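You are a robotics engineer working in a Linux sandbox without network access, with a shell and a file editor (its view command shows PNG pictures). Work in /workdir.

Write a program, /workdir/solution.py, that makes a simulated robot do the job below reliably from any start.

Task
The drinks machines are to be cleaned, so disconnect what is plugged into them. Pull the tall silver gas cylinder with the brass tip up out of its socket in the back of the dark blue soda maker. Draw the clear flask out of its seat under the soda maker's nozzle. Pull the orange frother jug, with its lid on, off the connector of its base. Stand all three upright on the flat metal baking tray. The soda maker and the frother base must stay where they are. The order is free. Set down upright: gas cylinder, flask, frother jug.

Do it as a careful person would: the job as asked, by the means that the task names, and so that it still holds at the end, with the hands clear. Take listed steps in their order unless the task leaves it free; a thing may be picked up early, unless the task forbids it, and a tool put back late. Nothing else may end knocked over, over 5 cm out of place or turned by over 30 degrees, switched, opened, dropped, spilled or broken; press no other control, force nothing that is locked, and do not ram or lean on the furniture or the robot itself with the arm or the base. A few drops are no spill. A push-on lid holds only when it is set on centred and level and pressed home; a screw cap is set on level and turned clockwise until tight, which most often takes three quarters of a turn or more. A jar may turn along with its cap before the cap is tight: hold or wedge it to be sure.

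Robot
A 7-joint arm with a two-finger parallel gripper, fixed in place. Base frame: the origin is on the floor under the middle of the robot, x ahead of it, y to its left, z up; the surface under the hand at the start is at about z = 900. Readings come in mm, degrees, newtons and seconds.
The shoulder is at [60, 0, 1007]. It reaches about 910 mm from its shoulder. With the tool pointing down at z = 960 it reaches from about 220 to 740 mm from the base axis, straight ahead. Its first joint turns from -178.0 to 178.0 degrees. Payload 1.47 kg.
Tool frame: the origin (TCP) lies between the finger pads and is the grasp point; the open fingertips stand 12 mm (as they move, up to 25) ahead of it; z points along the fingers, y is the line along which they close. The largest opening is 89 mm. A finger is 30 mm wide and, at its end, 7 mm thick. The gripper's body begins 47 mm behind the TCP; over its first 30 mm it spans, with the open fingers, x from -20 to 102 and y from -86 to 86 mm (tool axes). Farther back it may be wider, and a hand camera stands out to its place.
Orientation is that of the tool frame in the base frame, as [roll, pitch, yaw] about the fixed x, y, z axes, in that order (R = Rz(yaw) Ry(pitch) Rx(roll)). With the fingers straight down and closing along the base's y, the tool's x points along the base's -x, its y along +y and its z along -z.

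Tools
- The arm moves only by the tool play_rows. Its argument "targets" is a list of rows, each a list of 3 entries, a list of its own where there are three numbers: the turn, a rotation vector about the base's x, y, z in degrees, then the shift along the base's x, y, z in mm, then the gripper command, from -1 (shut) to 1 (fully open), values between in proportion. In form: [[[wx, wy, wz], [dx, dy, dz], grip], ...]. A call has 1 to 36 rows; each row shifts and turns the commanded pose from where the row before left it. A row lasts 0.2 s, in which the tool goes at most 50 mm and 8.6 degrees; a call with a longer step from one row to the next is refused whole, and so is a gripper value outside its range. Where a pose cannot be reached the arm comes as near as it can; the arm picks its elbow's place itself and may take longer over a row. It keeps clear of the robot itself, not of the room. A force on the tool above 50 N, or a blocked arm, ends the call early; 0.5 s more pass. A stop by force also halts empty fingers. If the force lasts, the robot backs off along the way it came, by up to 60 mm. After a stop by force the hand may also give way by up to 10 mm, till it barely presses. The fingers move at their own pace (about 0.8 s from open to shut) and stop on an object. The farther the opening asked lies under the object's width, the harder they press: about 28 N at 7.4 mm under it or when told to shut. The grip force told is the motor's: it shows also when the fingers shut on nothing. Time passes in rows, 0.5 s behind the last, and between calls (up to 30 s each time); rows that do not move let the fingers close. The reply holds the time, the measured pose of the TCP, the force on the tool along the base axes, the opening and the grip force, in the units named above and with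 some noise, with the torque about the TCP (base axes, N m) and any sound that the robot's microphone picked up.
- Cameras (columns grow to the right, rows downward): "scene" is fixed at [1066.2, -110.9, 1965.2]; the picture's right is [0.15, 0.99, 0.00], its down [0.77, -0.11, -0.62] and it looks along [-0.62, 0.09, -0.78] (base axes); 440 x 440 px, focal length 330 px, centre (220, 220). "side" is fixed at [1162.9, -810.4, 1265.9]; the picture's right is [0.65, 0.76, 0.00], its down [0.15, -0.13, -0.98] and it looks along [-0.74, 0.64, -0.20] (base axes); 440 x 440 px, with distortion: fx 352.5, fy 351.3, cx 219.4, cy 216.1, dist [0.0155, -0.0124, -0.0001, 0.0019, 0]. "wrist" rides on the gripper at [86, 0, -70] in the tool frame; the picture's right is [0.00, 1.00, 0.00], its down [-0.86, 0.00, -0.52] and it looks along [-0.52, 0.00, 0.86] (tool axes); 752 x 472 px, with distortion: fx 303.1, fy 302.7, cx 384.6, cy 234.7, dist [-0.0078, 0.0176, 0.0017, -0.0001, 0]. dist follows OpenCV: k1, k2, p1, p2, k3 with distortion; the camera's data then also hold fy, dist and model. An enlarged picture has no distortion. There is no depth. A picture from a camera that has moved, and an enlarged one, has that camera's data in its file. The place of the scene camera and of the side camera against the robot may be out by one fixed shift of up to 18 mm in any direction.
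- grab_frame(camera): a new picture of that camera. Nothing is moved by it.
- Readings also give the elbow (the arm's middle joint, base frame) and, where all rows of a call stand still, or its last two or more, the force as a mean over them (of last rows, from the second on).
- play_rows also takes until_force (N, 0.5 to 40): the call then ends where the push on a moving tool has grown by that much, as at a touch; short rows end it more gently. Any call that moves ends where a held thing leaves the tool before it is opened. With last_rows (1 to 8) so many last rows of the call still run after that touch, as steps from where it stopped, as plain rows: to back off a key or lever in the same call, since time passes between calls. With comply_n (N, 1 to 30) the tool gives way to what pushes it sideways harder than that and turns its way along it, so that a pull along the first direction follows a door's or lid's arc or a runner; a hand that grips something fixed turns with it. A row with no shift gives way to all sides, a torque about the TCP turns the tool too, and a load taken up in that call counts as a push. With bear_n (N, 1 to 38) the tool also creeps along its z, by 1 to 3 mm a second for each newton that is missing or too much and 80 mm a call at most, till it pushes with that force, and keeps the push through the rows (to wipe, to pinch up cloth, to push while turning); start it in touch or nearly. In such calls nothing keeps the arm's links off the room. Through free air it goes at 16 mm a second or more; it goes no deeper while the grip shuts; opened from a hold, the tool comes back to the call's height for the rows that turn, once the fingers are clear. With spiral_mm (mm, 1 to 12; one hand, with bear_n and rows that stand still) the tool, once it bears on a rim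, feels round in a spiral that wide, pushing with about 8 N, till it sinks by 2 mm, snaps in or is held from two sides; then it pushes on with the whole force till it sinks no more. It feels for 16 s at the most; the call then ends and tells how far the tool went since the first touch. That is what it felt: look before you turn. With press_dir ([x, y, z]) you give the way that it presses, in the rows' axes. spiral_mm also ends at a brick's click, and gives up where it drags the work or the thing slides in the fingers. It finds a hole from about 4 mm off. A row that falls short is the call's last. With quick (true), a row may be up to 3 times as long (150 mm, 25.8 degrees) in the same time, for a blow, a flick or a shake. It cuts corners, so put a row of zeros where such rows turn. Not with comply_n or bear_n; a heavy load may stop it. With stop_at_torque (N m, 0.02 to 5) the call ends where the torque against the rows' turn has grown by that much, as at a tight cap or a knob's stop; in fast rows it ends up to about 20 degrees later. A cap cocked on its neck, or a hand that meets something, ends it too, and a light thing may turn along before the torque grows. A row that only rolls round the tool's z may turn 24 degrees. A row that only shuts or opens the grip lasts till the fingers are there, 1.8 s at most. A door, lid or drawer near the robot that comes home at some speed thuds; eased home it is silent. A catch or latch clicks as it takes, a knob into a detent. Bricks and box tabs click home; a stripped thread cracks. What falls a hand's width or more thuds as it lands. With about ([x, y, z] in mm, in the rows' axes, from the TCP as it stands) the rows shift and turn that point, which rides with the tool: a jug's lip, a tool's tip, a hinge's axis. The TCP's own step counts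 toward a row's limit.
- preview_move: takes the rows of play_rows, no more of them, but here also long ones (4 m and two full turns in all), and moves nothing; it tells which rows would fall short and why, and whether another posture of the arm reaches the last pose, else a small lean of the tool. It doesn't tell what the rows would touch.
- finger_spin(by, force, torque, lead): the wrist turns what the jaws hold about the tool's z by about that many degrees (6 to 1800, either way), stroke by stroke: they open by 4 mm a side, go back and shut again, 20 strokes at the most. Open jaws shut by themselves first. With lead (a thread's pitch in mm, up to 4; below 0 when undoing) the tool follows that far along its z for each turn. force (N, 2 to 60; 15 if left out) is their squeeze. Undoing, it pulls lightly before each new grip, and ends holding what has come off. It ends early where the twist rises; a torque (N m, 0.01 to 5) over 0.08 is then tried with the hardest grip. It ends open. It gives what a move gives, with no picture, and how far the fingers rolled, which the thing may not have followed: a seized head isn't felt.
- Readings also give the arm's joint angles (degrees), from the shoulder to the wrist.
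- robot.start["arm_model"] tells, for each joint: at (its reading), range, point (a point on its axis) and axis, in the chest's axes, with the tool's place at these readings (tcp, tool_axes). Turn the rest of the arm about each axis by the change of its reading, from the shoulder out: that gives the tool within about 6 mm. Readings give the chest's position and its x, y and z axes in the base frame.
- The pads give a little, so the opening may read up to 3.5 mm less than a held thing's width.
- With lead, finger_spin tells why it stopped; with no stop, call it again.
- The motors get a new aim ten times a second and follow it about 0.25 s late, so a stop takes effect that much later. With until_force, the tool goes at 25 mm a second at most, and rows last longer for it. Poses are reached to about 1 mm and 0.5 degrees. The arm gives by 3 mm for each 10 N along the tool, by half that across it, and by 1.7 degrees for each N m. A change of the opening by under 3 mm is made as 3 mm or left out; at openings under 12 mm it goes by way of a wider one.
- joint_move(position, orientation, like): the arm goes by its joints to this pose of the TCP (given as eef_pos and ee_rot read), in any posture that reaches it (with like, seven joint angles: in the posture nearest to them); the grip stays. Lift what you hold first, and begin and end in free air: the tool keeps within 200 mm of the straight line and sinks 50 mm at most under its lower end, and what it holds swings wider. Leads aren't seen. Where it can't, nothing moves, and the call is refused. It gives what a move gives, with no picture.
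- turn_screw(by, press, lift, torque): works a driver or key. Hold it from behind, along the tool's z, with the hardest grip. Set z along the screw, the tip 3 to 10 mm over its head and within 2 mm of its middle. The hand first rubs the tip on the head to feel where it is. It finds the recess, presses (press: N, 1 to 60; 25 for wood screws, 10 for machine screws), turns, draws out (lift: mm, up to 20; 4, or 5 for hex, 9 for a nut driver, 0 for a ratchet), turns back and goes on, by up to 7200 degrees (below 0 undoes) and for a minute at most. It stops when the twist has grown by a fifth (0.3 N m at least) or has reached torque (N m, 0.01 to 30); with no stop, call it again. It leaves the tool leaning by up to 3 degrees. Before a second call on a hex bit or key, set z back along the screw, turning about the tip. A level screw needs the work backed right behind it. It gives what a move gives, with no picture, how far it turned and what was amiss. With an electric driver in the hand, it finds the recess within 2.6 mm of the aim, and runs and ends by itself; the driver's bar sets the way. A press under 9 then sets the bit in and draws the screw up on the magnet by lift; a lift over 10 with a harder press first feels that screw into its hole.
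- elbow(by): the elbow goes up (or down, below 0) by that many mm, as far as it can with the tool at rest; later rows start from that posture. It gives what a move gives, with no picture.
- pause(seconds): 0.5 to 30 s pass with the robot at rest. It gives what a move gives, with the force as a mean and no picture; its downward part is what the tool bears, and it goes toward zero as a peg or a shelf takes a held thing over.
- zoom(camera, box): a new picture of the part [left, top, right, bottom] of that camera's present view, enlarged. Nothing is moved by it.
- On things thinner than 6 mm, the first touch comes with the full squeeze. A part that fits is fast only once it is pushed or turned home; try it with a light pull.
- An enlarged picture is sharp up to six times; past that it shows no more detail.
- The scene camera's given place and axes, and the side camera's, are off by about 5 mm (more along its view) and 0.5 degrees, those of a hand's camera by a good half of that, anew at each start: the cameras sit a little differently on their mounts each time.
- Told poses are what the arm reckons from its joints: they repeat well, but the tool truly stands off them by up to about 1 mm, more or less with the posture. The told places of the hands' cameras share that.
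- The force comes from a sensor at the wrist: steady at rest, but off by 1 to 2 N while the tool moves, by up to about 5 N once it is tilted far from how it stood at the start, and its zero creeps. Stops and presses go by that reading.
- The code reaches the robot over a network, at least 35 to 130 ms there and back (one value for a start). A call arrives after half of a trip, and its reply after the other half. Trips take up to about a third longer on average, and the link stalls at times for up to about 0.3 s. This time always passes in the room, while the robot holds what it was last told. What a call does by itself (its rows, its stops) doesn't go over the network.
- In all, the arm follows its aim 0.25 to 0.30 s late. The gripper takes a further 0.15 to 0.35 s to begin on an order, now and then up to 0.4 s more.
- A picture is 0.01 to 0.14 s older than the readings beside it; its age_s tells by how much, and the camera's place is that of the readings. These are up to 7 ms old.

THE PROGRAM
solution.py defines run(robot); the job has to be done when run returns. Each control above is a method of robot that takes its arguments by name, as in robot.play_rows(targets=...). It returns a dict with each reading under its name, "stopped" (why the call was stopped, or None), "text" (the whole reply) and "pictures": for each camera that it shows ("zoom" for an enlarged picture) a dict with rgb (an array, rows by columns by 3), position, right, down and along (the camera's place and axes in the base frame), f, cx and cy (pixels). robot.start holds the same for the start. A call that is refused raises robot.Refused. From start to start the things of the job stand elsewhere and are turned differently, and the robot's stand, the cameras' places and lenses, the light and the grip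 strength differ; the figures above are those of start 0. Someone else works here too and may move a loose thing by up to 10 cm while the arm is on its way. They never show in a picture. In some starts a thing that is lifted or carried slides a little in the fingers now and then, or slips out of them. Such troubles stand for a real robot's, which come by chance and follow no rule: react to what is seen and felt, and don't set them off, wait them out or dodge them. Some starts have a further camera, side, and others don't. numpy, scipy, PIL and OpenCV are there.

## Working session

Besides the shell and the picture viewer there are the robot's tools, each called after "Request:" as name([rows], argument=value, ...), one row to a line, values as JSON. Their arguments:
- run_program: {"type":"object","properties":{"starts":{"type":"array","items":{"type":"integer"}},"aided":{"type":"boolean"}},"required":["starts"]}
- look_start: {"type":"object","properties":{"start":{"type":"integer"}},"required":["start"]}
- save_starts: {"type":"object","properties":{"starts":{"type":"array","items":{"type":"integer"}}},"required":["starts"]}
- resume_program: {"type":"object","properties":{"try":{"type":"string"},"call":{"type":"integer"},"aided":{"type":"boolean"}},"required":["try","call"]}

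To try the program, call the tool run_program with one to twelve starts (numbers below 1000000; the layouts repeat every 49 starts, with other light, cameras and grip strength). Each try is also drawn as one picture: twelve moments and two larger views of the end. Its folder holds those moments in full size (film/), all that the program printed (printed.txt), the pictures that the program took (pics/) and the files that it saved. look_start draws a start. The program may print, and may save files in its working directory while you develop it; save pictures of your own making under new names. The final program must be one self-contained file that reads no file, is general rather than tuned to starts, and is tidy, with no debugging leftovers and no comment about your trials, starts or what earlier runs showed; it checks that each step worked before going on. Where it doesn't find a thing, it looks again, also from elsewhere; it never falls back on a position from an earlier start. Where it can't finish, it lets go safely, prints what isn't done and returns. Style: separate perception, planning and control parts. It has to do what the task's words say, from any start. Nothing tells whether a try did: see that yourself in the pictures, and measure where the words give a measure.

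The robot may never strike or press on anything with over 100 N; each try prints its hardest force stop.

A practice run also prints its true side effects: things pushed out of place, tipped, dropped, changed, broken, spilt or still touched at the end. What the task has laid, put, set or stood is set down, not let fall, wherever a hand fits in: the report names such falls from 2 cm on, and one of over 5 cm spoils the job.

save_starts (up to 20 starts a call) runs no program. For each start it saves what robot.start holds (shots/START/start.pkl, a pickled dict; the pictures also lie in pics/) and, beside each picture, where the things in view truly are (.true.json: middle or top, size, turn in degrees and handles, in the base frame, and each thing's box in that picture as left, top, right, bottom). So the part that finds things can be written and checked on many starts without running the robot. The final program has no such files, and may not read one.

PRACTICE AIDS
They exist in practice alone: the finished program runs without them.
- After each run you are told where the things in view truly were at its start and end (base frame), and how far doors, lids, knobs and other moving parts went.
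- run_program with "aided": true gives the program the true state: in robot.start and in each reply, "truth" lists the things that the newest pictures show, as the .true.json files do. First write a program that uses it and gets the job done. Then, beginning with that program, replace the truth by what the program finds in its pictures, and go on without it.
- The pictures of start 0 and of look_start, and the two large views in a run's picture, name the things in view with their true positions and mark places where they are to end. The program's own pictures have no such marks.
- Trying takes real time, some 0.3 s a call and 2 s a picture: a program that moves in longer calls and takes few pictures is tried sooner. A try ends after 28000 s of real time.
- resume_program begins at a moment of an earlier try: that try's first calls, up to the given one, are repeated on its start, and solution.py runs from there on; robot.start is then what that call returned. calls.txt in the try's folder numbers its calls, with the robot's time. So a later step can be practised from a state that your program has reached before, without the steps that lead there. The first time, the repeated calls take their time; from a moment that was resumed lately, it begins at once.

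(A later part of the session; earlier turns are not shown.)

```bash
cd /workdir; cat dev/src/d_ctl.py; cat dev/src/x_log.py
```

```text
# =============================================================================
# Control
# =============================================================================

FREE_PACE, LEG_PACE, FINE_PACE, TOUCH_PACE = 34.0, 15.0, 5.0, 3.5
BUMP = 6.0


class Setback(Exception):
    """A step didn't go as planned."""


class Driver:
    """The robot's readings and its plain motions."""

    FULL_OPENING = 89.0

    def __init__(self, robot):
        self.robot, self.grip = robot, 1.0
        self._read(robot.start)

    def _read(self, reply):
        self.q, self.pos = np.array(reply["joint angles"]), np.array(reply["eef_pos"])
        self.rot = Rotation.from_euler("xyz", reply["ee_rot"], degrees=True).as_matrix()
        self.force, self.width = np.array(reply["ft_force"]), reply["gripper_width"]
        return reply.get("stopped")

    def _call(self, control, **arguments):
        try:
            return self._read(getattr(self.robot, control)(**arguments))
        except self.robot.Refused as refusal:
            raise Setback(refusal) from None

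    def move(self, move, pace, guard=None):
        """Makes a straight move, eased in and out, or an elbow swing. Tells why it was stopped, if it was."""
        if move[6]:
            return self._call("elbow", by=float(move[6]))
        count = max(2, int(np.ceil(1.35 * move_length(move * [1, 1, 1, 1.4, 1.4, 1.4, 1]) / pace)))
        times = (np.arange(count) + 0.5) / count
        shares = np.minimum(1, 4 * np.minimum(times, 1 - times))
        for part in np.array_split(shares / shares.sum(), 1 + (count - 1) // 36):
            rows = [[(share * move[3:6]).tolist(), (share * move[:3]).tolist(), self.grip] for share in part]
            stopped = self._call("play_rows", targets=rows, **({"until_force": guard} if guard else {}))
            if stopped:
                return stopped
        return None

    def fingers(self, opening):
        self.grip = 2 * opening / self.FULL_OPENING - 1
        self._call("play_rows", targets=3 * [[[0, 0, 0], [0, 0, 0], self.grip]])

    def steady_force(self):
        self._call("pause", seconds=0.5)
        return self.force

    def picture(self, camera):
        return self.robot.grab_frame(camera=camera)["pictures"][camera]


@dataclass
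class Load:
    """A thing in the hand: how it was grasped, what it came from, and the ways back there and away from there."""

    grasp: Work
    source: Thing
    way_off: list
    trail: list
    weight: float = 0.0
    carry: Plan = None

    @property
    def name(self):
        return self.grasp.thing.name


class Job:
    """Takes one step after another, each chosen by what is known of the things at that moment."""

    BODIES = (Thing("tray", 0, 0), Thing("citrus press", 0, 0), Thing("soda maker", 0, 0, seated=("flask", "gas cylinder")),
              Thing("frother base", 0, 0, seated=("frother jug",)))
    STEPS, TRIES = 70, 6

    def __init__(self, robot):
        self.driver, self.arm, self.rng = Driver(robot), Arm(robot.start), np.random.default_rng(0)
        self.tracker, self.planner = Tracker(), Planner(self.arm, self.rng)
        self.load, self.way_out, self.sought = None, [], list(self.BODIES)
        self.tries, self.viewpoints, self.checked = Counter(), [], False
        self.cameras = sorted(robot.start["pictures"])
        self.search([self.view(camera, robot.start["pictures"][camera]) for camera in self.cameras])

    def run(self):
        for _ in range(self.STEPS):
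            try:
                if not self.step():
                    break
            except Setback as setback:
                print(f"Setback: {setback}.")
        self.let_go_safely()
        left = [name for name in HOLDS if not self.on_tray(name)]
        print(f"Not done: {', '.join(left)} not stood on the tray." if left else "All three things stand on the tray.")

    def step(self):
        """Does what comes next. False when nothing is left that can be done."""
        self.get_clear()
        due = [name for name in HOLDS if self.tracker.holder(name) and not self.on_tray(name) and self.tries[name] < self.TRIES]
        due.sort(key=lambda name: self.tries[name] // 2)
        if self.load:
            self.deliver()
        elif self.sought:
            self.look_around()
        elif "tray" not in self.tracker.things:
            return False
        elif due and not self.tracker.close_views["tray"] and self.tries["tray"] < 2:
            self.tries["tray"] += 1
            self.inspect("tray")
        elif due and not self.tracker.well_known(due[0]):
            self.tries[due[0]] += 0.25
            self.inspect(self.tracker.holder(due[0]).name)
        elif due:
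            self.tries[due[0]] += 1
            self.fetch(due[0])
        elif not self.checked:
            self.checked = True
            self.inspect("tray")
        else:
            return False
        return True

    def on_tray(self, name):
        things = self.tracker.things
        return name in things and "tray" in things and floor_left(things["tray"], things[name]).min() > -3

    def obstacles(self):
        return self.tracker.members(without="tray")

    def hand(self):
        return loaded_hand(self.load.grasp, SAG) if self.load else hand_spheres(max(self.driver.width, 20))

    # Looking

    def view(self, camera, picture=None):
        return View(camera, picture or self.driver.picture(camera), self.arm.bulk(self.driver.q, self.hand()))

    def search(self, views):
        self.sought = [thing for thing in self.sought if not self.tracker.find(thing, views)]
        for view in views:
            self.tracker.update(view)

    def watch(self, cameras=("scene", "wrist")):
        """Takes in new pictures. Gives them, and the names of the things that have been moved."""
        views = [self.view(camera) for camera in cameras]
        reports = [self.tracker.update(view) for view in views]
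        return views, [name for report in reports for name, verdict in report.items() if verdict == "moved"]

    def look_at(self, target, distances):
        """Brings the hand camera to a new place from which it sees the target."""
        things, hand = self.obstacles(), self.hand()
        others = [thing for thing in things if np.linalg.norm((thing.origin - target)[:2]) > 135]
        plan = self.planner.plan(self.driver.q, self.planner.looks(target, distances, things, others, hand, self.viewpoints[-2:]), things, hand)
        if not plan:
            raise Setback("no way to a place to look from")
        self.travel(plan)
        self.viewpoints.append(self.driver.pos + self.driver.rot @ CAMERA_PLACE)

    def inspect(self, name):
        middle = {"soda maker": (-55, 0, 200), "frother base": (0, 0, 70), "gas cylinder": (0, 0, 150)}.get(name, (0, 0, 60))
        self.look_at(self.tracker.things[name].place(middle), (290, 470))

    def look_around(self):
        """Looks for the things not yet found from another place, keeping off the counter while a tall one is among them."""
        self.tries["search"] += 1
        if self.tries["search"] > self.TRIES:
            print(f"Not found: {', '.join(thing.name for thing in self.sought)}.")
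            self.sought, self.tries["search"] = [], 0
            return
        self.look_at(np.array([520, (-350, 350, 0)[self.tries["search"] % 3], TABLE + 100]), (450, 750))
        self.search([self.view(camera) for camera in self.cameras])

    # Moving

    def go(self, stop, pace, guard=None):
        """Moves to a stop, and checks that the hand got there and still has what it held."""
        driver = self.driver
        move = moves_through(driver.pos, driver.rot, [stop])[0]
        if self.load:
            self.load.trail.append(Stop(driver.pos, driver.rot, -stop.rise))
        stopped = driver.move(move, pace, guard) if stop.rise or move_length(move) > 3 else None
        if self.load and not self.gripping(self.load.grasp):
            self.lose()
        if stopped:
            raise Setback(stopped.split(";")[0])
        if move_length(move_between(driver.pos, driver.rot, stop.pos, stop.rot)) > 15:
            raise Setback("the arm fell short of a pose")

    def shifted(self, shift):
        return Stop(self.driver.pos + shift, self.driver.rot, 0)

    def travel(self, plan):
        """Follows a plan's way through free room, checking at each stop that the rest can still be made, and looks at its end."""
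        while plan.way:
            if not self.planner.still_free(self.driver.q, plan, self.obstacles(), self.hand()):
                raise Setback("the planned way is no longer free")
            stop, plan = plan.way[0], plan._replace(way=plan.way[1:])
            self.go(stop, FREE_PACE)
        self.watch_still()

    def watch_still(self):
        moved = self.watch()[1]
        if moved:
            raise Setback(f"the {moved[0]} has been moved")

    def go_in(self, stop, pace):
        """Makes a leg toward the work, and keeps its beginning as a stop of the way out."""
        if move_length(move_between(self.driver.pos, self.driver.rot, stop.pos, stop.rot)) > 4:
            self.way_out.insert(0, self.shifted(0))
            self.go(stop, pace, BUMP)
            self.watch_still()

    def get_clear(self):
        """Leaves the work by its way out, and draws away from whatever is still too near."""
        while self.way_out:
            self.go(self.way_out.pop(0), LEG_PACE, BUMP)
        space = self.planner.free_space(self.obstacles(), self.hand())
        wanted = MARGIN - 5 + 2 * max((self.tracker.doubt(name) for name in ("citrus press", "soda maker") if name in self.tracker.things), default=10)
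        if space.clearance(self.driver.q)[0] < min(wanted, 35):
            self.go(self.shifted(self.planner.escape(self.driver.q, space)), LEG_PACE, BUMP)

    # Taking and setting down

    def gripping(self, grasp):
        return -7 < self.driver.width - grasp.hold.width < 5

    def fetch(self, name):
        """Takes a thing off its place and brings it out into free room."""
        source, others = self.tracker.holder(name), [thing for thing in self.obstacles() if thing.name != name]
        self.planner.variety, self.checked = max(1, self.tries[name] - 1), False
        plans = self.planner.transfer(self.driver.q, source if source.name == name else source.member(name), self.tracker.things["tray"], others)
        if not plans:
            raise Setback(f"no way found to bring the {name} to the tray")
        plan, carry = plans
        self.driver.fingers(plan.work.opening)
        self.travel(plan)
        for leg, pace in zip(plan.legs, (LEG_PACE, LEG_PACE, FINE_PACE)):
            now = self.tracker.holder(name)
            if np.linalg.norm(following(plan.work, source, now).pos - plan.work.pos) > 10 or abs(now.yaw - source.yaw) > 5:
                raise Setback(f"the {name} isn't where it was taken to be")
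            self.go_in(following(leg, source, now), pace)
        thing = now if now.name == name else now.member(name)
        self.grip(plan.work._replace(pos=self.driver.pos, rot=self.driver.rot, thing=thing))
        self.load.carry = carry
        self.draw_out([following(leg, source, now) for leg in plan.legs[LEGS_IN:]])

    def grip(self, grasp):
        name, unloaded = grasp.thing.name, self.driver.steady_force()
        self.driver.fingers(0)
        if not self.gripping(grasp):
            self.driver.fingers(grasp.opening)
            self.tracker.relocate(self.tracker.holder(name))
            raise Setback(f"the fingers didn't close on the {name}")
        self.load, self.way_out = Load(grasp, self.tracker.holder(name), self.way_out, [], unloaded[2]), []
        self.tracker.take(name)

    def draw_out(self, legs):
        """Lifts the load off its seat and takes it out along the legs; what snags is put back."""
        load, expected = self.load, WEIGHTS[self.load.name]
        self.way_out = list(legs)
        try:
            self.go(self.way_out.pop(0), FINE_PACE, min(38, expected + 7 * self.tries[load.name]))
            load.weight -= self.driver.steady_force()[2]
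            if load.weight > 1.5 * expected + 3:
                raise Setback(f"more than the {load.name} hangs on the hand")
            self.go(self.way_out.pop(0), LEG_PACE, BUMP)
            self.go(self.way_out.pop(0), LEG_PACE)
        except Setback:
            if self.load:
                self.put_back()
            raise

    def lose(self):
        """Notes that the load has slipped out: near its place it is taken to be back there, else it is sought."""
        load, self.load = self.load, None
        self.driver.fingers(load.grasp.opening)
        if np.linalg.norm((self.driver.pos - load.grasp.pos)[:2]) < 15:
            self.tracker.relocate(load.source)
        else:
            self.sought.append(Thing(load.name, 0, 0))
        raise Setback(f"the {load.name} slipped out of the fingers")

    def put_back(self):
        """Takes the load back the way it came and lets go of it there."""
        load, trail = self.load, self.load.trail[::-1]
        try:
            for stop in trail[:-1]:
                self.go(stop, LEG_PACE, BUMP)
        finally:
            if self.load:
                self.lower(self.driver.pos[2] - load.grasp.pos[2] + 5)
                self.release(load.way_off)
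                self.tracker.relocate(load.source)

    def lower(self, depth):
        """Lowers the load, by `depth` at most, till what is under it bears its weight. Tells whether that happened."""
        driver, bottom = self.driver, self.driver.pos[2] - depth
        hanging, borne = driver.steady_force()[2], 0.0
        for _ in range(30):
            if borne > min(self.load.weight, WEIGHTS[self.load.name]) + 1 or driver.pos[2] < bottom + 1:
                break
            if borne < 0.5 and not driver.move(shift_by(UP * (bottom - driver.pos[2])), TOUCH_PACE, 2.5):
                return False
            driver.move(shift_by(-0.8 * UP), TOUCH_PACE)
            borne = driver.steady_force()[2] - hanging
        return borne > 0.5

    def release(self, way_out):
        self.driver.fingers(self.load.grasp.opening)
        self.load, self.way_out = None, list(way_out)

    def deliver(self):
        """Carries the load to the tray and stands it there."""
        load, tray = self.load, self.tracker.things["tray"]
        plan, load.carry = load.carry, None
        self.tries[load.name] += 0.5 * (not plan)
        if self.tries[load.name] > self.TRIES + 3:
            return self.put_back()
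        if not plan or not self.planner.still_free(self.driver.q, plan, self.obstacles(), self.hand()) or floor_left(tray, plan.work.thing).min() < 12:
            self.planner.variety = max(1, self.tries[load.name] - 1)
            plan = self.planner.carry(self.driver.q, load.grasp, tray, self.obstacles())
        if not plan:
            raise Setback(f"no way found to bring the {load.name} to the tray")
        self.travel(plan)
        for leg in plan.legs[:LEGS_IN - 1]:
            self.go_in(leg, LEG_PACE)
        self.way_out.insert(0, self.shifted(0))
        touched = self.lower(self.driver.pos[2] - plan.work.pos[2] + 8)
        if not self.gripping(load.grasp):
            self.lose()
        if not touched or self.driver.pos[2] - plan.work.pos[2] > HOVER - 5:
            raise Setback(f"the {load.name} didn't touch down on the tray's floor")
        self.watch_still()
        thing = load.grasp.thing.moved(0 * UP, bearing(self.driver.rot[:, 2]) - bearing(load.grasp.rot[:, 2]))
        thing = thing.moved((self.driver.pos - following(load.grasp, load.grasp.thing, thing).pos) * [1, 1, 0] + UP * (TABLE + TRAY_FLOOR - thing.foot))
        if floor_left(self.tracker.things["tray"], thing).min() < 3:
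            raise Setback("the tray isn't where it was taken to be")
        lift = self.driver.pos - plan.work.pos
        self.release([leg._replace(pos=leg.pos + lift) for leg in plan.legs[LEGS_IN:]])
        self.tracker.put(thing, 4, 4)
        self.get_clear()
        self.watch()

    def let_go_safely(self):
        for _ in range(4):
            try:
                if self.load:
                    self.put_back()
                return self.get_clear()
            except Setback as setback:
                print(f"Setback: {setback}.")


def run(robot):
    Job(robot).run()
import time,pickle,traceback
_T={};_D=[];_t0=time.time()
def _truth_bodies(T,K):
    B={}
    try:
        m=T['soda maker'];h=np.array(T['soda maker head']['centre']);mc=np.array(m['centre'])
        if 'yaw0' not in _T:
            f=np.array(T['soda flask']['centre']);c=np.array(T['gas cylinder']['centre']);_T['yaw0']=float(bearing(f-c))-m['yaw']
        yaw=m['yaw']+round(wrapped(_T['yaw0'])/90)*90;o=mc+54*heading(yaw);B['soda maker']=Thing('soda maker',*o[:2],yaw)
    except KeyError: pass
    if 'frother jug' in T:
        j=T['frother jug'];jc=np.array(j['centre'])-22*heading(j['yaw']);n='frother jug' if 'frother jug' in K else 'frother base'
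        if n in K and (n=='frother jug' or K[n].seated): B[n]=Thing(n,*jc[:2],j['yaw'])
    for n,k,d in (('tray','baking tray',90),('citrus press','lever citrus press',-90),('flask','soda flask',0),('gas cylinder','gas cylinder',0)):
        if k in T: B[n]=Thing(n,*T[k]['centre'][:2],T[k]['yaw']+d)
    return B
def _errs(tr):
    B=_truth_bodies(_T,tr.things);o=[]
    for n,t in tr.things.items():
        if n in B:
            s=SYMMETRY.get(n,360);b=B[n];o.append(f'{n[-4:]} {np.hypot(t.x-b.x,t.y-b.y):.1f}/{(t.yaw-b.yaw+s/2)%s-s/2:.1f}/d{tr.doubt(n):.0f}')
    return ' '.join(o)
class _Spy:
    def __init__(s,r):
        s.r=r;s.start=r.start;s.Refused=r.Refused;s.n=0;s.job=None;s.note(r.start)
    def note(s,o):
        for t in o.get('truth',[]):
            old=_T.get(t['name'])
            held=s.job and s.job.load and s.job.load.name in t['name']
            if old and not held and np.linalg.norm(np.subtract(old['centre'],t['centre']))>4: print('   TRUTH',t['name'],old['centre'],old.get('yaw'),'->',t['centre'],t.get('yaw'),'tilt',t.get('tilt'))
            if held and s.job.load.name.split()[-1]==t['name'].split()[-1]:
                d=s.job.driver;az=bearing(d.rot[:,2]);print('   HELD',((np.array(t['centre'])-d.pos)@turn(UP*az)).round(0),'tilt',t.get('tilt'),'yaw',round(wrapped(t['yaw']-az)))
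            _T[t['name']]=t
    def __getattr__(s,name):
        def f(**k):
            o=getattr(s.r,name)(**k);s.n+=1;s.note(o)
            if name!='grab_frame':
                tg=k.get('targets');what=name if not tg else f'rows{len(tg)} {np.sum([r[1] for r in tg],axis=0).round().astype(int)} {np.sum([r[0] for r in tg],axis=0).round().astype(int)}'
                snd=[l for l in o['text'].split('\n') if 'sound' in l.lower() or 'heard' in l.lower()]
                print(f' #{s.n}',what,k.get('by',''),f"t{o['clock']}",o['eef_pos'],'F',o['ft_force'],'T',o['torque'],'w',o['gripper_width'],o['gripper_force'],('STOP '+o['stopped'][:110]) if o['stopped'] else '',snd or '')
            return o
        return f
def _wrap(cls,name,show):
    g=getattr(cls,name)
    def f(self,*a,**k):
        t=time.time();r=g(self,*a,**k);show(self,a,r,time.time()-t);return r
    setattr(cls,name,f)
def _dw(w): return '' if w is None else f'{w.pos.round()} az{bearing(w.rot[:,2]):.0f} p{np.degrees(np.arcsin(-w.rot[2,2])):.0f}{"" if w.rot[2,0]>0 else "dn"} o{w.opening} c{w.cost:.0f}'
def _plan(s,a,r,t): print('  PLAN',len(a[1]),'goals',r and ''.join('e' if x.rise else 'm' for x in r.way),r and _dw(r.work),f'{t:.0f}s')
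_wrap(Planner,'plan',_plan)
_wrap(Tracker,'find',lambda s,a,r,t:print('  FIND',a[0].name,r,s.things.get(a[0].name)))
_wrap(Tracker,'update',lambda s,a,r,t:print('   see',a[0].camera[:5],','.join(n[-4:]+('' if v=='seen' else '='+v.upper()) for n,v in r.items()),'|',_errs(s),f'h{s.handle_rating:.2f}'))
def _pre(name):
    g=getattr(Job,name)
    def f(self,*a):
        print('==',name,*[x for x in a if isinstance(x,str)],f'[{time.time()-_t0:.0f}s]');return g(self,*a)
    setattr(Job,name,f)
for _n in ('inspect','look_around','fetch','deliver','put_back','lose','lower','grip'): _pre(_n)
_view=Job.view
def _v(self,camera,picture=None):
    self.driver.robot.job=self;picture=picture or self.driver.picture(camera);v=_view(self,camera,picture)
    _D.append(dict(camera=camera,picture={**picture,'rgb':cv2.imencode('.png',np.ascontiguousarray(picture['rgb']))[1]},spheres=v.robot_spheres,q=self.driver.q,T=dict(_T),n=self.driver.robot.n,
        state=[(t.name,t.x,t.y,t.yaw,t.foot,t.seated) for t in self.tracker.things.values()],errors=dict(self.tracker.errors),cov=self.tracker.covariance.copy(),load=self.load and self.load.name))
    return v
Job.view=_v
_run=run
def run(robot):
    try: _run(_Spy(robot))
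    except Exception: traceback.print_exc(file=__import__('sys').stdout)
    finally:
        pickle.dump(dict(start={k:v for k,v in robot.start.items() if k!='pictures'},shots=_D),open('data.pkl','wb'));print(f'END {time.time()-_t0:.0f}s'+' '*2600)
```

```bash
cd /workdir; sed -n 185,500p dev/src/c_plan.py
```

```text
        (rot,), (shift,) = self.links(q)
        pos, axes = self.pose(q)
        centres = (rot[self.sphere_links] @ self.spheres[:, :3, None])[..., 0] + shift[self.sphere_links]
        return np.column_stack([np.vstack([centres, hand[:, :3] @ axes.T + pos]), np.r_[self.spheres[:, 3], hand[:, 3]]])

    def stretch(self, pos, rot):
        """The least distance from the shoulder to the wrist with the tool at these places."""
        offset = self.tcp - self.points[5]
        along, to_axis = offset[2], np.linalg.norm(offset[:2])
        way = pos - along * rot[:, 2] - self.points[0]
        ahead = way @ rot[:, 2]
        return np.hypot(ahead, np.sqrt(np.maximum((way ** 2).sum(axis=-1) - ahead ** 2, 0)) - to_axis)

    def elbow(self, q):
        """The elbow's height, the joint motion that lifts it with the tool at rest, and mm gained per degree."""
        rot, shift = links = self.links(q)
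        elbow = rot[:, 3] @ self.points[3] + shift[:, 3]
        free = np.linalg.svd(self._jacobian(links, self.tool(q, links)[0]))[0][:, :, 6]
        gain = np.radians((self._jacobian(links, elbow)[:, :3, 2] * free[:, :3]).sum(axis=1))
        return elbow[:, 2], free * np.sign(gain)[:, None], np.abs(gain)


def move_length(moves):
    """Size of moves (rows of shift, turn and elbow rise) in mm, a degree counting as four."""
    return np.maximum(np.linalg.norm(moves[..., :3], axis=-1), 4 * np.linalg.norm(moves[..., 3:6], axis=-1))


def move_between(pos, rot, to_pos, to_rot):
    spin = turn_between(rot, to_rot)
    return np.concatenate([to_pos - pos, spin, np.zeros_like(spin[..., :1])], axis=-1)


def shift_by(vector):
    return np.r_[vector, np.zeros(4)]


class Space:
    """Clearance of the arm from itself and from obstacles, and of the hand (spheres in the tool frame) from its own.

    `slack` lets the hand come that much nearer than the arm, for the work close to the machines.
    """

    def __init__(self, arm, arm_obstacles, hand_obstacles, hand, slack=0.0):
        self.arm = arm
        self.arm_prisms, self.hand_prisms = (np.array(list(p) + ROBOT_STAND) for p in (arm_obstacles, hand_obstacles))
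        self.centres = np.vstack([arm.spheres[:, :3], hand[:, :3] @ arm.tcp_axes.T + arm.tcp])
        self.radii = np.r_[arm.spheres[:, 3], hand[:, 3] - slack].astype(np.float32)
        self.links = np.r_[arm.sphere_links, np.full(len(hand), 7)]
        apart = self.links[:, None] - self.links[None, :]
        self.pairs = np.nonzero((apart >= 4) | ((self.links[:, None] == 7) & (self.links[None, :] == 4)))

    def clearance(self, q):
        rot, shift = self.arm.links(q)
        centres = np.empty((len(rot), len(self.links), 3), np.float32)
        for link in range(8):
            mine = self.links == link
            centres[:, mine] = self.centres[mine] @ rot[:, link].transpose(0, 2, 1) + shift[:, link, None]
        a, b = self.pairs
        room = (np.linalg.norm(centres[:, a] - centres[:, b], axis=2) - self.radii[a] - self.radii[b]).min(axis=1)
        for part, prisms in ((self.links == 7, self.hand_prisms), ((self.links >= 2) & (self.links < 7), self.arm_prisms)):
            room = np.minimum(room, (prism_distance(centres[:, part], prisms).min(axis=2) - self.radii[part]).min(axis=1))
        return room

    def sweep(self, q, moves, margin):
        """Predicts straight tool moves and elbow swings from postures, as far as each keeps its margin.

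        Gives the postures reached, the part of each move that is made, and a cost that grows with joint
        travel and tightness. A move that begins inside the margin may not come any closer.
        """
        q, moves = np.array(q, float).reshape(-1, 7), np.reshape(moves, (-1, 7))
        pos, rot = self.arm.tool(q)
        stride, rise = 1 / np.ceil(move_length(moves) / 14 + 1e-6), moves[:, 6]
        done, cost, room = np.zeros(len(q)), np.zeros(len(q)), self.clearance(q)
        live = np.arange(len(q))
        while len(live):
            seeds, good, swung = q[live], np.ones(len(live), bool), rise[live] != 0
            if swung.any():
                which = live[swung]
                _, way, gain = self.arm.elbow(q[which])
                stride[which] = np.minimum(7 * gain / np.abs(rise[which]), 1 - done[which])
                seeds[swung] += way * (stride[which] * rise[which] / (gain + 1e-9))[:, None]
                good[swung] = gain > 0.15
            part = moves[live] * (done[live] + stride[live])[:, None]
            new, solved = self.arm.solve(seeds, pos[live] + part[:, :3], turn(part[:, 3:6]) @ rot[live])
            travel, new_room = np.abs(new - q[live]).max(axis=1), self.clearance(new)
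            good &= solved & (travel < 9) & (new_room >= np.minimum(margin, room[live] - 0.05))
            live, new, travel, new_room = live[good], new[good], travel[good], new_room[good]
            q[live], room[live] = new, new_room
            cost[live] += (1 + travel / 3) * (1 + (np.maximum(0, 50 - new_room) / 20) ** 2 + (np.maximum(0, 17 - new_room) / 2) ** 2)
            done[live] += stride[live]
            live = live[done[live] < 0.9999]
        return q, done.round(3), cost

    def follow(self, q, legs, margin):
        """End postures and costs of making moves (n, legs, 7) in turn from n postures; the cost is infinite where one fails."""
        q, total = np.array(q, float).reshape(-1, 7), np.zeros(len(legs))
        for leg in np.swapaxes(legs, 0, 1):
            live = np.isfinite(total) & leg.any(axis=1)
            if live.any():
                q[live], part, cost = self.sweep(q[live], leg[live], margin)
                total[live] += np.where(part == 1, cost, np.inf)
        return q, total


class Tree:
    """Postures that predicted moves lead to from a set of roots."""

    WEIGHT = np.array([1.0, 1.0, 0.7, 0.8, 0.5, 0.5, 0.35])

    def __init__(self, roots, costs):
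        self.postures, self.costs = np.array(roots, float), np.array(costs, float)
        self.roots, self.paths = list(range(len(roots))), [[] for _ in roots]

    def nearest(self, q):
        """For each posture the node that is near and cheap, and its distance."""
        gaps = np.linalg.norm((q[:, None] - self.postures) * self.WEIGHT, axis=2)
        nodes = np.argmin(gaps + 0.1 * self.costs, axis=1)
        return nodes, gaps[np.arange(len(q)), nodes]

    def grow(self, space, nodes, moves, margin):
        """Adds the places that the moves get to, and gives the new nodes."""
        q, part, cost = space.sweep(self.postures[nodes], moves, margin)
        moves = moves * part[:, None]
        kept = np.nonzero((move_length(moves) > 25) | (np.abs(moves[:, 6]) > 6))[0]
        self.paths += [self.paths[nodes[i]] + [moves[i]] for i in kept]
        self.roots += [self.roots[nodes[i]] for i in kept]
        self.costs = np.r_[self.costs, self.costs[nodes[kept]] + cost[kept] + STOP_COST]
        self.postures = np.vstack([self.postures, q[kept]])
        return np.arange(len(self.paths) - len(kept), len(self.paths))


class Router:
    """Finds straight tool moves and elbow swings to one of several goals, with two trees grown toward each other.

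    The goal's legs must be possible from where the way ends; `leg_space` judges the arm's part in them.
    """

    BATCH = 48

    def __init__(self, space, leg_space, rng, upright=False):
        self.arm, self.space, self.leg_space, self.rng, self.upright = space.arm, space, leg_space, rng, upright

    def judge(self, start, paths, goals):
        """The cost of each path (a list of moves) with its goal's legs; infinite where one can't be made."""
        moves = np.zeros((len(paths), max(map(len, paths)), 7))
        for row, path in zip(moves, paths):
            row[:len(path)] = np.reshape(path, (-1, 7))
        q, cost = self.space.follow(np.tile(start, (len(paths), 1)), moves, MARGIN)
        cost += [goal.cost + STOP_COST * len(path) for goal, path in zip(goals, paths)]
        made = np.nonzero(np.isfinite(cost))[0]
        if len(made):
            cost[made] += 0.5 * self.leg_space.follow(q[made], np.array([goals[i].legs for i in made]), LEG_MARGIN)[1]
        return cost

    def _wander(self, tree, other):
        """Grows a tree toward random postures, most of them on the way to the other tree."""
        count, rng = self.BATCH, self.rng
        here = tree.postures[rng.integers(len(tree.postures), size=count)]
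        mix = rng.uniform(0.2, 1, (count, 1))
        targets = (1 - mix) * here + mix * other.postures[other.nearest(here)[0]]
        targets += rng.normal(0, 60, (count, 7)) * rng.random((count, 1))
        targets[::5] = rng.uniform(self.arm.low, self.arm.high, targets[::5].shape)
        nodes, gaps = tree.nearest(np.clip(targets, self.arm.low, self.arm.high))
        q = tree.postures[nodes]
        step = (targets - q) * np.minimum(1, rng.uniform(30, 100, count) / (gaps + 1))[:, None]
        moves = move_between(*self.arm.tool(q), *self.arm.tool(q + step))
        if self.upright:
            moves[:, 3:5] = 0
        swings = moves[1::6]
        swings[:] = 0
        swings[:, 6] = rng.uniform(-150, 150, len(swings))
        return tree.grow(self.space, nodes, moves, MARGIN + 6)

    def _join(self, ahead, behind, a, b):
        """Whole paths through those pairs of nodes that a move and an elbow swing link: (path, root of behind)."""
        there = behind.postures[b]
        moves = move_between(*self.arm.tool(ahead.postures[a]), *self.arm.tool(there))
        q, part, _ = self.space.sweep(ahead.postures[a], moves, MARGIN)
        swings = np.zeros_like(moves)
        swings[:, 6] = (self.arm.elbow(there)[0] - self.arm.elbow(q)[0]) * (part == 1)
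        swung, made, _ = self.space.sweep(q, swings, MARGIN)
        joins = []
        for i in np.nonzero(part == 1)[0]:
            rest = [-move for move in behind.paths[b[i]][::-1]]
            for posture, swing in ((q[i], []), (swung[i], [swings[i] * made[i]])):
                if np.abs(posture - there[i]).max() < 45 and all(abs(s[6]) > 6 for s in swing):
                    joins.append((ahead.paths[a[i]] + [moves[i]] + swing + rest, behind.roots[b[i]]))
        return joins

    def _vary(self, start, path):
        """The path with a stop or a swing left out, or with its stops shifted a little."""
        rng, stops = self.rng, [[*self.arm.pose(start), 0.0]]
        for move in path:
            if move[6]:
                stops[-1][2] += move[6]
            else:
                stops.append([stops[-1][0] + move[:3], turn(move[3:6]) @ stops[-1][1], 0.0])
        if len(stops) > 2 and rng.random() < 0.6:
            first = rng.integers(1, len(stops) - 1)
            del stops[first:min(first + rng.geometric(0.6), len(stops) - 1)]
        size = rng.random() ** 2
        for i, stop in enumerate(stops):
            stop[2] *= rng.choice([0, 1, rng.uniform(0.6, 1.4)], p=[0.2, 0.6, 0.2])
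            if 0 < i < len(stops) - 1 and rng.random() < 0.5:
                stop[0] = stop[0] + rng.normal(0, 50 * size, 3)
                stop[1] = turn(rng.normal(0, 18 * size, 3) * (UP if self.upright else 1)) @ stop[1]
        path = []
        for stop, after in zip(stops, stops[1:] + [None]):
            path += [np.r_[np.zeros(6), stop[2]]] if abs(stop[2]) > 6 else []
            path += [move_between(*stop[:2], *after[:2])] if after else []
        return path

    def _polish(self, start, path, goal, cost):
        idle = 0
        for _ in range(14):
            if idle == 2 or len(path) == 1:
                break
            paths = [self._vary(start, path) for _ in range(self.BATCH)]
            costs = self.judge(start, paths, [goal] * len(paths))
            idle = 0 if costs.min() < cost - 8 else idle + 1
            if costs.min() < cost:
                path, cost = paths[np.argmin(costs)], costs.min()
        return path

    def route(self, start, goals, rounds=50):
        """The goal chosen and the moves to it, or None."""
        if not goals:
            return None
        behind = Tree([goal.posture for goal in goals], [goal.cost + goal.leg_cost for goal in goals])
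        ahead, best, spare = Tree([start], [0.0]), (np.inf, None, None), 2
        a, b = np.zeros(self.BATCH, int), self.rng.integers(len(goals), size=self.BATCH)
        for _ in range(rounds):
            joins = self._join(ahead, behind, a, b)
            if joins:
                costs = self.judge(start, [path for path, _ in joins], [goals[root] for _, root in joins])
                path, root = joins[np.argmin(costs)]
                best = min(best, (costs.min(), path, goals[root]), key=lambda way: way[0])
            if np.isfinite(best[0]):
                spare -= 1
                if spare < 0 or len(best[1]) == 1:
                    break
            new_a, new_b = self._wander(ahead, behind), self._wander(behind, ahead)
            a = np.r_[0, new_a, ahead.nearest(behind.postures[new_b])[0]]
            b = np.r_[behind.nearest(ahead.postures[np.r_[0, new_a]])[0], new_b]
        return (best[2], self._polish(start, best[1], best[2], best[0])) if np.isfinite(best[0]) else None


# A pose to work at: the fingers' opening there, the hold, the thing as it then stands, and how much this choice is disliked.
Work = namedtuple("Work", "pos rot opening hold thing cost")
# A posture in free room, the legs from it in to the work and out again, and their costs.
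Goal = namedtuple("Goal", "posture legs cost leg_cost work")
# One half of a visit: the hand with its load (at the work, and in free room), what it keeps clear of, and the move that takes it off the work.
Side = namedtuple("Side", "hand free_hand obstacles first")
# A pose on the way; with a rise, a swing of the elbow at that pose.
Stop = namedtuple("Stop", "pos rot rise")
# The stops through free room and those of the legs, the work, the arm's height over the counter on the legs, the last posture, the cost.
Plan = namedtuple("Plan", "way legs work floor end cost")
LEGS_IN = 3
PICK_FLOOR, TRAY_CLEAR, HOVER, SAG = 112.0, 70.0, 55.0, 25.0


def stops_of(pos, rot, moves):
    stops = []
    for move in moves:
        pos, rot = pos + move[:3], turn(move[3:6]) @ rot
        stops.append(Stop(pos, rot, move[6]))
    return stops


def moves_through(pos, rot, stops):
    moves = np.zeros((len(stops), 7))
    for move, stop in zip(moves, stops):
        if stop.rise:
            move[6] = stop.rise
        else:
            move[:], pos, rot = move_between(pos, rot, stop.pos, stop.rot), stop.pos, stop.rot
    return moves


def following(pose, before, now):
    """A stop or work that was planned for a thing at one place, for the thing at another."""
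    return pose._replace(pos=now.place(before.local(pose.pos)), rot=turn(UP * (now.yaw - before.yaw)) @ pose.rot)


class Planner:
    """Turns poses to work at into goals, with the low and tight moves that lead in to them and out again."""

    SLACK = 8.0

    def __init__(self, arm, rng):
        self.arm, self.rng = arm, rng
        self.variety, self.blocks = 1.0, CLUTTER

    def free_space(self, things, hand):
        obstacles = prisms_of(things) + self.blocks
        return Space(self.arm, obstacles, obstacles, hand)

    def leg_space(self, things, floor, hand, hand_obstacles=()):
        return Space(self.arm, prisms_of(things) + [counter(floor)], hand_obstacles, hand, self.SLACK)

    def postures(self, poses, space, margin, seeds=30):
        """Random postures that reach the poses with room to spare, the pose of each, and its room."""
        which = np.repeat(np.arange(len(poses)), seeds)
        pos, rot = (np.array([pose[k] for pose in poses])[which] for k in (0, 1))
        q, good = self.arm.solve(self.rng.uniform(self.arm.low, self.arm.high, (len(which), 7)), pos, rot, 25)
        q, which = q[good], which[good]
        room = np.concatenate([space.clearance(part) for part in np.array_split(q, 1 + len(q) // 200)])
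        return q[room > margin], which[room > margin], room[room > margin]

    def looks(self, target, distances, things, others, hand, shunned):
        """Goals from which the hand camera has a free view of the target past the others, away from shunned places."""
        rng, obstacles, poses = self.rng, prisms_of(others) + ROBOT_STAND, []
        for _ in range(400):
            dip, camera_up, distance = rng.uniform(25, 70), rng.random() < 0.6, rng.uniform(*distances)
            azimuth = bearing(target - self.arm.points[0]) + rng.uniform(-75, 75)
            rot = tool_axes(azimuth, dip + CAMERA_DIP * (-1 if camera_up else 1), camera_up)
```

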